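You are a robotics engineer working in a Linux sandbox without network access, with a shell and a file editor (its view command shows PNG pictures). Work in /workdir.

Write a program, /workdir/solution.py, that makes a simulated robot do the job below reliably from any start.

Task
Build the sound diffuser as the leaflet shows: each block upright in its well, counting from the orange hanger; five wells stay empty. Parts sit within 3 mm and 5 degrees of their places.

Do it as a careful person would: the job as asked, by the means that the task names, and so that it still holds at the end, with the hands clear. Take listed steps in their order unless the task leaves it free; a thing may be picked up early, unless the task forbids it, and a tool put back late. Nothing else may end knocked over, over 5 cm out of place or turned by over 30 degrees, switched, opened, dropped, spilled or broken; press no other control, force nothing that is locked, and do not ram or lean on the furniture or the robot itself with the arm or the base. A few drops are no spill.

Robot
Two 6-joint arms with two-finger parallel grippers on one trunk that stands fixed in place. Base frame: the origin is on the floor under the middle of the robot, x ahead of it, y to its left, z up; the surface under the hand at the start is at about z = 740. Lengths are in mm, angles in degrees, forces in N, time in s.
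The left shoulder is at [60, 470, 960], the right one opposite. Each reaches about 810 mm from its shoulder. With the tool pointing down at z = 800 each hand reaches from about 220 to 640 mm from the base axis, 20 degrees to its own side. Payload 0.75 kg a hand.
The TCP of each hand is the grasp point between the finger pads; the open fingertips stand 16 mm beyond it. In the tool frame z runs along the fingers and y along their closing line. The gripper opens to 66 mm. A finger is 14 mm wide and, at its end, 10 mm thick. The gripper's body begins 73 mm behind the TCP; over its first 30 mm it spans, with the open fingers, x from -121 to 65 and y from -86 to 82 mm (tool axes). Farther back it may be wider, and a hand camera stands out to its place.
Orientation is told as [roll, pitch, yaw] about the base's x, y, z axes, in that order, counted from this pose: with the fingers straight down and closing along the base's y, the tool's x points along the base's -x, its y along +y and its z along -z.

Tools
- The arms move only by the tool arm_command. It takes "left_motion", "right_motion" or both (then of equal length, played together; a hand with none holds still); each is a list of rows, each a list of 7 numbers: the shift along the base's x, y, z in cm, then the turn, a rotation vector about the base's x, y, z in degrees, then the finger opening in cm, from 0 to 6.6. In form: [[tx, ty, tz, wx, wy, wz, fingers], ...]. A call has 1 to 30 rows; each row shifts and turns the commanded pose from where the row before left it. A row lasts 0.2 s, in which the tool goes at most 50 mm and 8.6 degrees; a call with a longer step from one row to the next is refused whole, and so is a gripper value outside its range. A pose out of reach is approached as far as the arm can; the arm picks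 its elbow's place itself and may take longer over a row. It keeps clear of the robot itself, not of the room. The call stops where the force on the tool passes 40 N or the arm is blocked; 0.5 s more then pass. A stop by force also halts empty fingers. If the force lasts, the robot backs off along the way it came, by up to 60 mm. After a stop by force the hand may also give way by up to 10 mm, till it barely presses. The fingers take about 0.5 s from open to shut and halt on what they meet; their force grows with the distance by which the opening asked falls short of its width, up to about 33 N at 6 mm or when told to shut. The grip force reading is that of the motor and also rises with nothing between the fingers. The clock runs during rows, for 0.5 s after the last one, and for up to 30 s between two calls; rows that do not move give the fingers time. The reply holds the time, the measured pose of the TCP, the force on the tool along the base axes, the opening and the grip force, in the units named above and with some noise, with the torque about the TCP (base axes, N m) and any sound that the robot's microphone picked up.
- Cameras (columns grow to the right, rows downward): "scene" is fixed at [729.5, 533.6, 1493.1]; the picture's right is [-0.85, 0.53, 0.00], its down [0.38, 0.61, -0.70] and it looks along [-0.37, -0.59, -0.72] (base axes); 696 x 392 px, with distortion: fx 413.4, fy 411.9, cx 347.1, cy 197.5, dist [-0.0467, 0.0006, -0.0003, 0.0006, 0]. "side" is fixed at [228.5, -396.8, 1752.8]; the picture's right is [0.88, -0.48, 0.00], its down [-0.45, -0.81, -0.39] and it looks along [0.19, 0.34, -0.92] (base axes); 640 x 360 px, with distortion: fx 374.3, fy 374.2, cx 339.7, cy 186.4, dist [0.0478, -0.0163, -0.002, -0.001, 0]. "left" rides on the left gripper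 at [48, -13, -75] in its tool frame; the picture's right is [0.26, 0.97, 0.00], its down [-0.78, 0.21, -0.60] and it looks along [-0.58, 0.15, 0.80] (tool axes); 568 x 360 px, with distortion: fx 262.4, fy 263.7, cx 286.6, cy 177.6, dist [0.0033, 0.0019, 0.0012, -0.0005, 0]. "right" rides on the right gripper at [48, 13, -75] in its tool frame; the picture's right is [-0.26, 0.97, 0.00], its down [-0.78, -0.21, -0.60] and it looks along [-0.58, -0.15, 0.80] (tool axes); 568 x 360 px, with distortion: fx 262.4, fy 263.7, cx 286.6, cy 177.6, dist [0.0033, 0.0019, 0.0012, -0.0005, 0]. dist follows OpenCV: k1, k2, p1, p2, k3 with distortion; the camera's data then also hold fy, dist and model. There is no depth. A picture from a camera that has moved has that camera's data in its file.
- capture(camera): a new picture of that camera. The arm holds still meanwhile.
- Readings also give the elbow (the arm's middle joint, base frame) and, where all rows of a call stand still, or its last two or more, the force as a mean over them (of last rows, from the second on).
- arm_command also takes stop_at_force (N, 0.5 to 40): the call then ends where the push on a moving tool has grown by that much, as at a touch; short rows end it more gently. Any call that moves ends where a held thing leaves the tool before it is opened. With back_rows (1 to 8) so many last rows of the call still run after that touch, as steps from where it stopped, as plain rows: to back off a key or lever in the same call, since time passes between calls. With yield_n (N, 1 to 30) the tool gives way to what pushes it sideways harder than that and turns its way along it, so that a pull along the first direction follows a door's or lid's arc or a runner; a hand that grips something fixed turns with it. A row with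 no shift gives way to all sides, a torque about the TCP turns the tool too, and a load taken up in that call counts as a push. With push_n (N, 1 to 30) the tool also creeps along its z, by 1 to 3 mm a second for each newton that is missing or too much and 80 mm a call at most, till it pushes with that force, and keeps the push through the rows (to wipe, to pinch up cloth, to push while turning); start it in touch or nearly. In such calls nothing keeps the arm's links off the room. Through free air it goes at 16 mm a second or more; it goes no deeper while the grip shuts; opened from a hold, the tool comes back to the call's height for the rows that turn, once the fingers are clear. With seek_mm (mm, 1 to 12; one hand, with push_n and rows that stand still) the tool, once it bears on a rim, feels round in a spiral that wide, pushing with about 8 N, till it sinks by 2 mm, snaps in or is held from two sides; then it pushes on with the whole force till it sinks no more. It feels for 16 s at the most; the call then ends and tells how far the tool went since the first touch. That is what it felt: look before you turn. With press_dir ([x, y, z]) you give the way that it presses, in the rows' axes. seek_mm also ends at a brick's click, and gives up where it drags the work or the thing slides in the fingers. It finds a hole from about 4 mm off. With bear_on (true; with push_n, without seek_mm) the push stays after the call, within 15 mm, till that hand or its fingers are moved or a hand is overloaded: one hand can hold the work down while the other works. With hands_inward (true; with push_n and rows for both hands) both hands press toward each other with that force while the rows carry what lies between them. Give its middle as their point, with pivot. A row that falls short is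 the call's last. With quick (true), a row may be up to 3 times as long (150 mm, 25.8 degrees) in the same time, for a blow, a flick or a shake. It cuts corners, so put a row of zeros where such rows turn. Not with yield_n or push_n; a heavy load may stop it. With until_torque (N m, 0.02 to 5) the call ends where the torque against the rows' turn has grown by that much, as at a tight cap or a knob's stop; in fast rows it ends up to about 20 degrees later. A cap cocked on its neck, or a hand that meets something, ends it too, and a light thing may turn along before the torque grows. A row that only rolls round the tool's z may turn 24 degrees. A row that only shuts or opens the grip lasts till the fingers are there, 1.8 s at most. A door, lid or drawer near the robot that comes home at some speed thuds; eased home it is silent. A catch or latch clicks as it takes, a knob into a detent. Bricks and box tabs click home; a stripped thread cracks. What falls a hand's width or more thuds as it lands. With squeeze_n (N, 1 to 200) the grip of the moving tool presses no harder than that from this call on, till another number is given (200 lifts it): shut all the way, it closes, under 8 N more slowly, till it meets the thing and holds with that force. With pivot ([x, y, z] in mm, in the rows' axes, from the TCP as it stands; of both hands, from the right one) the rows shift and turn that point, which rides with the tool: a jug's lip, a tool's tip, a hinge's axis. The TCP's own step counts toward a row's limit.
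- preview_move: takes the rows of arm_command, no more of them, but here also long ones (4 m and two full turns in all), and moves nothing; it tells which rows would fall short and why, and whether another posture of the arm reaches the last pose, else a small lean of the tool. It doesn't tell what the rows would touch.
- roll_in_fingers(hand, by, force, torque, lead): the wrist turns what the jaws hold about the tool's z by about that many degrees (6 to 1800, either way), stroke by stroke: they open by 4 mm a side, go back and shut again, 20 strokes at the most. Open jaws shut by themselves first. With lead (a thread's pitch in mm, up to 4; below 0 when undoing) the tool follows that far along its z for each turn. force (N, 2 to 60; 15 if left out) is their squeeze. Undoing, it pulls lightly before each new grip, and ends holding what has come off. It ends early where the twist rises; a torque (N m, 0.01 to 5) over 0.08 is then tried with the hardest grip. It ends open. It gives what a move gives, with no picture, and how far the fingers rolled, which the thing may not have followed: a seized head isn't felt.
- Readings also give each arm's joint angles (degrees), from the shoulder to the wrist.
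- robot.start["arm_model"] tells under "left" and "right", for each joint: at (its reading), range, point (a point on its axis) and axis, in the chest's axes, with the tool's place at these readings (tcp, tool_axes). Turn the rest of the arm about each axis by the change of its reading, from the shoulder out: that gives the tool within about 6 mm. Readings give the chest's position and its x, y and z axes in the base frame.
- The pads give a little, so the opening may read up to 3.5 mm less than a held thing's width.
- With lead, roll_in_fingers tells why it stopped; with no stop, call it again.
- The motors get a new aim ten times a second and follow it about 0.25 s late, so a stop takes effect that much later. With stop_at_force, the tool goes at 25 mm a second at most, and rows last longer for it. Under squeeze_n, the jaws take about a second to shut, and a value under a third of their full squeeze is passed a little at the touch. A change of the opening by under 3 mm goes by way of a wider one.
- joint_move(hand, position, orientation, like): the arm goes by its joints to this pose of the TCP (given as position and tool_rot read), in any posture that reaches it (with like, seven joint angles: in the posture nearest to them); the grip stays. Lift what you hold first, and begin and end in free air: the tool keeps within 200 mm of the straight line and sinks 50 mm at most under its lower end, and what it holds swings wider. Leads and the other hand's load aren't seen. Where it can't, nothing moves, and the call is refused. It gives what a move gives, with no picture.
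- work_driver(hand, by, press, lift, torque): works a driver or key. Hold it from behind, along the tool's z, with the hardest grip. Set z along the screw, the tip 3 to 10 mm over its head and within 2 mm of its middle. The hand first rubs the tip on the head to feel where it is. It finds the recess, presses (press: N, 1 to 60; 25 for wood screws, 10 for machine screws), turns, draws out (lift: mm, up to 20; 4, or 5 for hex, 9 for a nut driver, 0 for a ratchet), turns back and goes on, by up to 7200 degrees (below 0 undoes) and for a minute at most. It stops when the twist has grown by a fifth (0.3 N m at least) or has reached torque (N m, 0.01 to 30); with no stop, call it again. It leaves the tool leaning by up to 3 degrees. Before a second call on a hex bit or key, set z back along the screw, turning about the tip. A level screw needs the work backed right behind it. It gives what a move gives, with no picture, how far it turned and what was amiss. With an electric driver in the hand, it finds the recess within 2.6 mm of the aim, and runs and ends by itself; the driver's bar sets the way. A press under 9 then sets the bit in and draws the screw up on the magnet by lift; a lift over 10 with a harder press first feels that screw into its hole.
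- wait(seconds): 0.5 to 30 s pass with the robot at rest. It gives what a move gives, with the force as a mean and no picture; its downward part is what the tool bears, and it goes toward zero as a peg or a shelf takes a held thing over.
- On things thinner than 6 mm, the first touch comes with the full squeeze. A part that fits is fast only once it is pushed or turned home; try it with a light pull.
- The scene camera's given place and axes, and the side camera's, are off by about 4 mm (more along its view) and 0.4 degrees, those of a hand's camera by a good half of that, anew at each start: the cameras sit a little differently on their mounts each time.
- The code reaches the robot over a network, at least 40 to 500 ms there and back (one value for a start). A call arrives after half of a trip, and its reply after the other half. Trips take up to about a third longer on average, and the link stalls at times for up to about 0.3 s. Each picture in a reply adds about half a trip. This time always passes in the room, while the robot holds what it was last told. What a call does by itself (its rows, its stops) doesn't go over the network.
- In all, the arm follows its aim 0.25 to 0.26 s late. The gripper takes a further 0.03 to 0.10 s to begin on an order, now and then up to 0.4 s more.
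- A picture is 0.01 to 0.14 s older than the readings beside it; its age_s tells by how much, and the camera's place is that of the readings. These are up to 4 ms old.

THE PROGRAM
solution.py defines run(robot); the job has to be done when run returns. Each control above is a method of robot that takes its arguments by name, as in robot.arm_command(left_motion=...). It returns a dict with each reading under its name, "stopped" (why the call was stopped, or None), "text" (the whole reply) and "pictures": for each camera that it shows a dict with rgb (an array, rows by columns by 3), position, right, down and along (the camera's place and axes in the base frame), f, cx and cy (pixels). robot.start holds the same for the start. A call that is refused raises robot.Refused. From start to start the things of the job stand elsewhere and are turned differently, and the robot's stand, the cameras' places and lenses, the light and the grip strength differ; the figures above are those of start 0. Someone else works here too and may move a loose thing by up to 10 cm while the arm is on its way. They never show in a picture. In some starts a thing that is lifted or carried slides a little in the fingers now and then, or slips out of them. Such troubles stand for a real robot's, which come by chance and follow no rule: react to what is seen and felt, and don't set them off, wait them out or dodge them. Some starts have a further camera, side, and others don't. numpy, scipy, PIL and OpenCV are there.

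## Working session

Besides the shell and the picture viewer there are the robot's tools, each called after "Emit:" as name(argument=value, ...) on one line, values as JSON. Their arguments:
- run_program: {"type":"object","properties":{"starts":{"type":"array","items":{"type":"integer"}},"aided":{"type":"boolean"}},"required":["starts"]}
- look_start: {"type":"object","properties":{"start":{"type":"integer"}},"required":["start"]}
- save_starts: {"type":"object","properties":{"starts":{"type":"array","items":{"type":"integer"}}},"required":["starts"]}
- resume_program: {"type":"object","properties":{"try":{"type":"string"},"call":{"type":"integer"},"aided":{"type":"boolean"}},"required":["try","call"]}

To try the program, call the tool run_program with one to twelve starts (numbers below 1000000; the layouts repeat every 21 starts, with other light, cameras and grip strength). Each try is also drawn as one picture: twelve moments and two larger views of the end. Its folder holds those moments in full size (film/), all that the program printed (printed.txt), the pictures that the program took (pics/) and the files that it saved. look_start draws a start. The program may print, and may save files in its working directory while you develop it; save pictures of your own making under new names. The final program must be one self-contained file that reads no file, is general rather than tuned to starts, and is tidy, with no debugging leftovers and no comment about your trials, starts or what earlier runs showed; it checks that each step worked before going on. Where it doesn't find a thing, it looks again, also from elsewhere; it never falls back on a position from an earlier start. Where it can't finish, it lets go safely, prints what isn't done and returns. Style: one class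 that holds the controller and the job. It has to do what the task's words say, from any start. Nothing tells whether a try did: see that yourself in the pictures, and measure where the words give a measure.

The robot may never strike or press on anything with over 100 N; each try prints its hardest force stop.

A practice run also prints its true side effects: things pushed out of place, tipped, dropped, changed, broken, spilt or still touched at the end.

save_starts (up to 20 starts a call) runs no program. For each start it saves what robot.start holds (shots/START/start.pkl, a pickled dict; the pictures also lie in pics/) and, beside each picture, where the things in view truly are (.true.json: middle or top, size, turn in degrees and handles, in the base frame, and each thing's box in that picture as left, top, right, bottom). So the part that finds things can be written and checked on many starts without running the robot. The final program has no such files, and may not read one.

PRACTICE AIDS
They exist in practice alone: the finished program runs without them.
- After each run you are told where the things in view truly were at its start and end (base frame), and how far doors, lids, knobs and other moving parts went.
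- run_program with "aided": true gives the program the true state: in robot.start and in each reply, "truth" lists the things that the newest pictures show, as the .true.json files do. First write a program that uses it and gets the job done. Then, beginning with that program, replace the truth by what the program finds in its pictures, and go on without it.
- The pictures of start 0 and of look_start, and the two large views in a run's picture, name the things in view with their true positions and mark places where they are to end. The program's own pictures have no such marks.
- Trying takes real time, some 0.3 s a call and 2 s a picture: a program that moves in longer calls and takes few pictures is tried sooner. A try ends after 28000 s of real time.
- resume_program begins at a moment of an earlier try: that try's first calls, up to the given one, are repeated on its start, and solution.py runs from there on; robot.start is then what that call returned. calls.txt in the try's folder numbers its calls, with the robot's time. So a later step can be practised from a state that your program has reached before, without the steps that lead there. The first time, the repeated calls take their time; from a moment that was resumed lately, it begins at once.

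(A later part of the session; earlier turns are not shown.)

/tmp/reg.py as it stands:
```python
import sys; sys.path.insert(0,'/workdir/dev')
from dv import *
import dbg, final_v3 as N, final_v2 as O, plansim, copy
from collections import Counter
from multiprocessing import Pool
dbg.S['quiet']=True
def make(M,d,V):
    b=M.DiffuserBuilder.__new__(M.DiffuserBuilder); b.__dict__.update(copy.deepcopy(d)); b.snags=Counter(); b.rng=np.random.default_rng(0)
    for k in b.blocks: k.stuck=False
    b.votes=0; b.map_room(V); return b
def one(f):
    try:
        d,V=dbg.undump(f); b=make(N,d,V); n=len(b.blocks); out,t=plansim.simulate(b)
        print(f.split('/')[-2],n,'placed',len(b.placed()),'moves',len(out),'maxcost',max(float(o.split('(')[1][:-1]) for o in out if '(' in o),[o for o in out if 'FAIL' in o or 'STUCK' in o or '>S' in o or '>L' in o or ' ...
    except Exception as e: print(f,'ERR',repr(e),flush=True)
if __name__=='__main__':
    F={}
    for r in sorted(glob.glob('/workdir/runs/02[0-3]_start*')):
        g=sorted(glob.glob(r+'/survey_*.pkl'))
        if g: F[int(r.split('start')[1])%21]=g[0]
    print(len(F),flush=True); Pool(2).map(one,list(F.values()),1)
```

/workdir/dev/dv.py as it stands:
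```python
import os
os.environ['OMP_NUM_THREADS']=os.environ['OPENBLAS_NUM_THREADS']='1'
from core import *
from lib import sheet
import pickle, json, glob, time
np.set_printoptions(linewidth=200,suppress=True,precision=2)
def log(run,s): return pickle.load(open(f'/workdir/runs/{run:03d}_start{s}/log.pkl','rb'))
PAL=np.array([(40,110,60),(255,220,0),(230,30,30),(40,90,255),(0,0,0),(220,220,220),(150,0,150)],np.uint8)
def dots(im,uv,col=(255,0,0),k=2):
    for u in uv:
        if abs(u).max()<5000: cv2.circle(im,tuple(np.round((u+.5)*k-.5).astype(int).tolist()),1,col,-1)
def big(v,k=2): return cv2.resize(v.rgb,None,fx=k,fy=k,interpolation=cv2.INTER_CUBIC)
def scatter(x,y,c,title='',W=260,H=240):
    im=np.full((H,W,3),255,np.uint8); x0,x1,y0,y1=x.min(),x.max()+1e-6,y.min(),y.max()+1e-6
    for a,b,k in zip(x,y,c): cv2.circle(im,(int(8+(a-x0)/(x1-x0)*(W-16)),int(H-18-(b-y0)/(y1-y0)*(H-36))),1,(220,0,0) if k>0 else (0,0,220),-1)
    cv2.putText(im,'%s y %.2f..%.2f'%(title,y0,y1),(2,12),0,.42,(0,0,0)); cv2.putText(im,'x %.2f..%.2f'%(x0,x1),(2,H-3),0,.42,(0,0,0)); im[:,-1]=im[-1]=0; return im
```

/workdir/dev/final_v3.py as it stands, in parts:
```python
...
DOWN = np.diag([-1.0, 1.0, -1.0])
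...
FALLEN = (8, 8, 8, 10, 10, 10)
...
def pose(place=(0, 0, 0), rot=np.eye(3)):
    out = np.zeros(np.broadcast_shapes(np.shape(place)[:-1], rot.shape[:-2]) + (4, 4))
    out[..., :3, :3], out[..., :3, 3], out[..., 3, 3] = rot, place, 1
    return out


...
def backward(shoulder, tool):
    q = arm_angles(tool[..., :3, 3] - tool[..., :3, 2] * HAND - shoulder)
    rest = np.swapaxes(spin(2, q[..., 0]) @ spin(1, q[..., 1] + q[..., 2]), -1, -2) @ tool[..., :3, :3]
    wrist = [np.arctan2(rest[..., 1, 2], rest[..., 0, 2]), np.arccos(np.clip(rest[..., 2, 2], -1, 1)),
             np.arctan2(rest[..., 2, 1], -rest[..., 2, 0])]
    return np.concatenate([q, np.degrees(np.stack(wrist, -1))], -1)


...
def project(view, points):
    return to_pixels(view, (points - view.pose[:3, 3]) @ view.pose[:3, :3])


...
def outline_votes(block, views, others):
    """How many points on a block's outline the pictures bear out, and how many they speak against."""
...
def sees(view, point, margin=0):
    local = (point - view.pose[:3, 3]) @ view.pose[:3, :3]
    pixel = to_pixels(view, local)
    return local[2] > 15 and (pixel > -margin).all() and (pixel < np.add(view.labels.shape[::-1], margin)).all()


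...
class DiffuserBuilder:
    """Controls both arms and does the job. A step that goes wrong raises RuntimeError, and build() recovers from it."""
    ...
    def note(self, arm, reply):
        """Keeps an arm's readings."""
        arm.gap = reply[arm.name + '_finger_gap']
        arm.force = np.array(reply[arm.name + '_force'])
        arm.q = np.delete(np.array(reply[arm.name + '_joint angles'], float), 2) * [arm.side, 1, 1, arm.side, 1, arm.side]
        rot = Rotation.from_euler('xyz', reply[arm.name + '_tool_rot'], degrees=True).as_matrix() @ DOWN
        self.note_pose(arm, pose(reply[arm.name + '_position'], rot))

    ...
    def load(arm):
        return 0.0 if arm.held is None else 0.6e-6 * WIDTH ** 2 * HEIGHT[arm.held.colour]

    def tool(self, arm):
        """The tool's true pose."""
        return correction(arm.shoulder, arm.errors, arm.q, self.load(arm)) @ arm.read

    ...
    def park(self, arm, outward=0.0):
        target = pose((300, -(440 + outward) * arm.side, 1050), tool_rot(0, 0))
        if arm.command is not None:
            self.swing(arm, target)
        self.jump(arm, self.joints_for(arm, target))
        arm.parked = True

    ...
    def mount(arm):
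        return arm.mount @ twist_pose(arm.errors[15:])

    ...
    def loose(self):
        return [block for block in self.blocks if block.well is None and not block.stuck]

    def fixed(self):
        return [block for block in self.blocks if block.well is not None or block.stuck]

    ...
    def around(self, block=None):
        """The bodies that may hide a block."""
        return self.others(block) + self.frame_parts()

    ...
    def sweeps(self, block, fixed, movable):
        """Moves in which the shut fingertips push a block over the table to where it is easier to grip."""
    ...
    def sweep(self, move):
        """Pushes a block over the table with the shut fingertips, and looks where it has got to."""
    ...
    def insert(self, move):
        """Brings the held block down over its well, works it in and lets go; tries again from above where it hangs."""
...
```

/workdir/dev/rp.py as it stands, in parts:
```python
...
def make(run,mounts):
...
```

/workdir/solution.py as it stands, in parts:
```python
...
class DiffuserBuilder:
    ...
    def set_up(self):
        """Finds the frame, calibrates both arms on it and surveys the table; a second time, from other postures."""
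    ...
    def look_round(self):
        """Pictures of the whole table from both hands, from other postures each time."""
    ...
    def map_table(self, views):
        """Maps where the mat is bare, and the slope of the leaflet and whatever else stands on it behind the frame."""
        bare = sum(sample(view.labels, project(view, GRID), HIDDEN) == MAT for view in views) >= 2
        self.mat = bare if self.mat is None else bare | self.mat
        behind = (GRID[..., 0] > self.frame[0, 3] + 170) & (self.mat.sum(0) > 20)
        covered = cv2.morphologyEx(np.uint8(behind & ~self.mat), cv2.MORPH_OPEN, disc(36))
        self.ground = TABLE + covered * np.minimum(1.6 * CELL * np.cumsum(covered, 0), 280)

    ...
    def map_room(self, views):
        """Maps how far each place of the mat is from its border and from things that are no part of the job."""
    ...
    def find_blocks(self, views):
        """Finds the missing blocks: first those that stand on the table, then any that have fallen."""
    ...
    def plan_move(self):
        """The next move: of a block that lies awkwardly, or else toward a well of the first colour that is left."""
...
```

```bash
cd /workdir/dev; cat > /tmp/sw.py <<'E'
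import sys; sys.path.insert(0,'/workdir/dev')
import pickle, numpy as np, final_v3 as N
from final_v3 import *
d,V,_=pickle.load(open('s76.pkl','rb'))
class Bot:
    """Arms that go exactly where they are told."""
    def reply(s,a):
        T=s.T[a.name]; q=backward(a.shoulder,T)*[a.side,1,1,a.side,1,a.side]; n=a.name
        return {n+'_finger_gap':a.opening,n+'_force':[0,0,0],n+'_joint angles':np.insert(q,2,0),n+'_position':T[:3,3],n+'_tool_rot':Rotation.from_matrix(T[:3,:3]@DOWN).as_euler('xyz',degrees=True),'stopped':None,'text':''}
    def joint_move(s,hand,position,orientation,like):
        s.T[hand]=pose(position,Rotation.from_euler('xyz',orientation,degrees=True).as_matrix()@DOWN); return s.reply(b.arms[hand])
    def arm_command(s,**k):
        (key,rows),=k.items(); n=key[:-7]
        for r in rows: s.T[n]=pose(s.T[n][:3,3]+10*np.array(r[:3]),Rotation.from_rotvec(np.radians(r[3:6])).as_matrix()@s.T[n][:3,:3])
        return s.reply(b.arms[n])
b=DiffuserBuilder.__new__(DiffuserBuilder); b.__dict__.update(d); b.robot=Bot(); b.robot.T={}
for a in b.arms.values(): a.command=None; b.park(a)
k=[k for k in b.loose() if k.spread==FALLEN][0]; b.blocks=[o for o in b.blocks if o.well is None or o.colour in('yellow','red')]
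m=min(b.sweeps(k,b.fixed(),[]),key=lambda m:m.cost); print(m.arm.name,m.cost,m.start[:2,3],m.end[:2,3])
b.blocks=d['blocks']
def picture(name):
    a=b.arms[name]; v=Record(**vars(V[0])); v.lens=[w for w in V if w.name==name][0].lens; v.pose=b.tool(a)@b.mount(a)
    print('tool',b.tool(a)[:3,3].round(),'block at pixel',project(v,k.pose[None,:3,3]).round(),sees(v,k.pose[:3,3]))
    return max(V,key=lambda w:outline_votes(k,[w],b.around(k))[0])
b.picture=picture; b.survey=lambda views:print('swept, surveying'); b.sweep(m)
E
timeout 100 python /tmp/sw.py; sed -i 's/list(F.values()),1/list(F.values())[10:],1/' /tmp/reg.py; timeout 440 python /tmp/reg.py
```

```text
left 15.390054640479402 [604.4815179   45.78130448] [601.00855435  26.08514942]
tool [485. 114. 973.] block at pixel [[293.  82.]] True
swept, surveying
20
022_start34 20 placed 20 moves 25 maxcost 3.2 [] 57s
022_start32 20 placed 20 moves 24 maxcost 2.6 [] 72s
022_start36 20 placed 20 moves 23 maxcost 2.3 [] 52s
022_start35 20 placed 20 moves 26 maxcost 2.8 [] 85s
022_start37 20 placed 20 moves 26 maxcost 2.8 [] 72s
022_start38 20 placed 20 moves 24 maxcost 3.3 [] 72s
022_start39 20 placed 20 moves 23 maxcost 2.6 [] 57s
022_start40 20 placed 20 moves 24 maxcost 3.4 [] 74s
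022_start41 19 placed 19 moves 29 maxcost 4.3 [] 80s
022_start54 20 placed 20 moves 23 maxcost 2.8 [] 58s
```

```bash
cd /workdir/dev; cmp ../solution.py final_v3.py && echo "solution.py is the final build"; cat > /tmp/fin.py <<'E'
import sys; sys.path.insert(0,'/workdir/dev'); sys.path.insert(0,'/workdir')
import rp, solution
rp.DiffuserBuilder=solution.DiffuserBuilder
b,R=rp.make(sys.argv[1],rp.MOUNTS)
def survey(views):
    views=views+b.look_round(); b.map_table(views); b.find_blocks(views); b.map_room(views)
    print(sys.argv[1],[sum(k.colour==c for k in b.blocks) for c in solution.HEIGHT],'next move:',b.plan_move().block.colour)
b.survey=survey; b.set_up()
E
timeout 200 python /tmp/fin.py 033_start84 & timeout 200 python /tmp/fin.py 033_start85; wait; cd ..; rm -rf __pycache__; tail -4 solution.py; grep -n "^import\|^from" solution.py
```

```text
solution.py is the final build
033_start84 [5, 5, 5, 5] next move: yellow
033_start85 [5, 5, 5, 5] next move: yellow


def run(robot):
    DiffuserBuilder(robot).build()
6:from collections import Counter
7:from functools import partial
8:from itertools import product
9:from types import SimpleNamespace as Record
11:import cv2
12:import numpy as np
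13:from scipy.ndimage import gaussian_filter1d
14:from scipy.optimize import least_squares
15:from scipy.spatial.transform import Rotation
```

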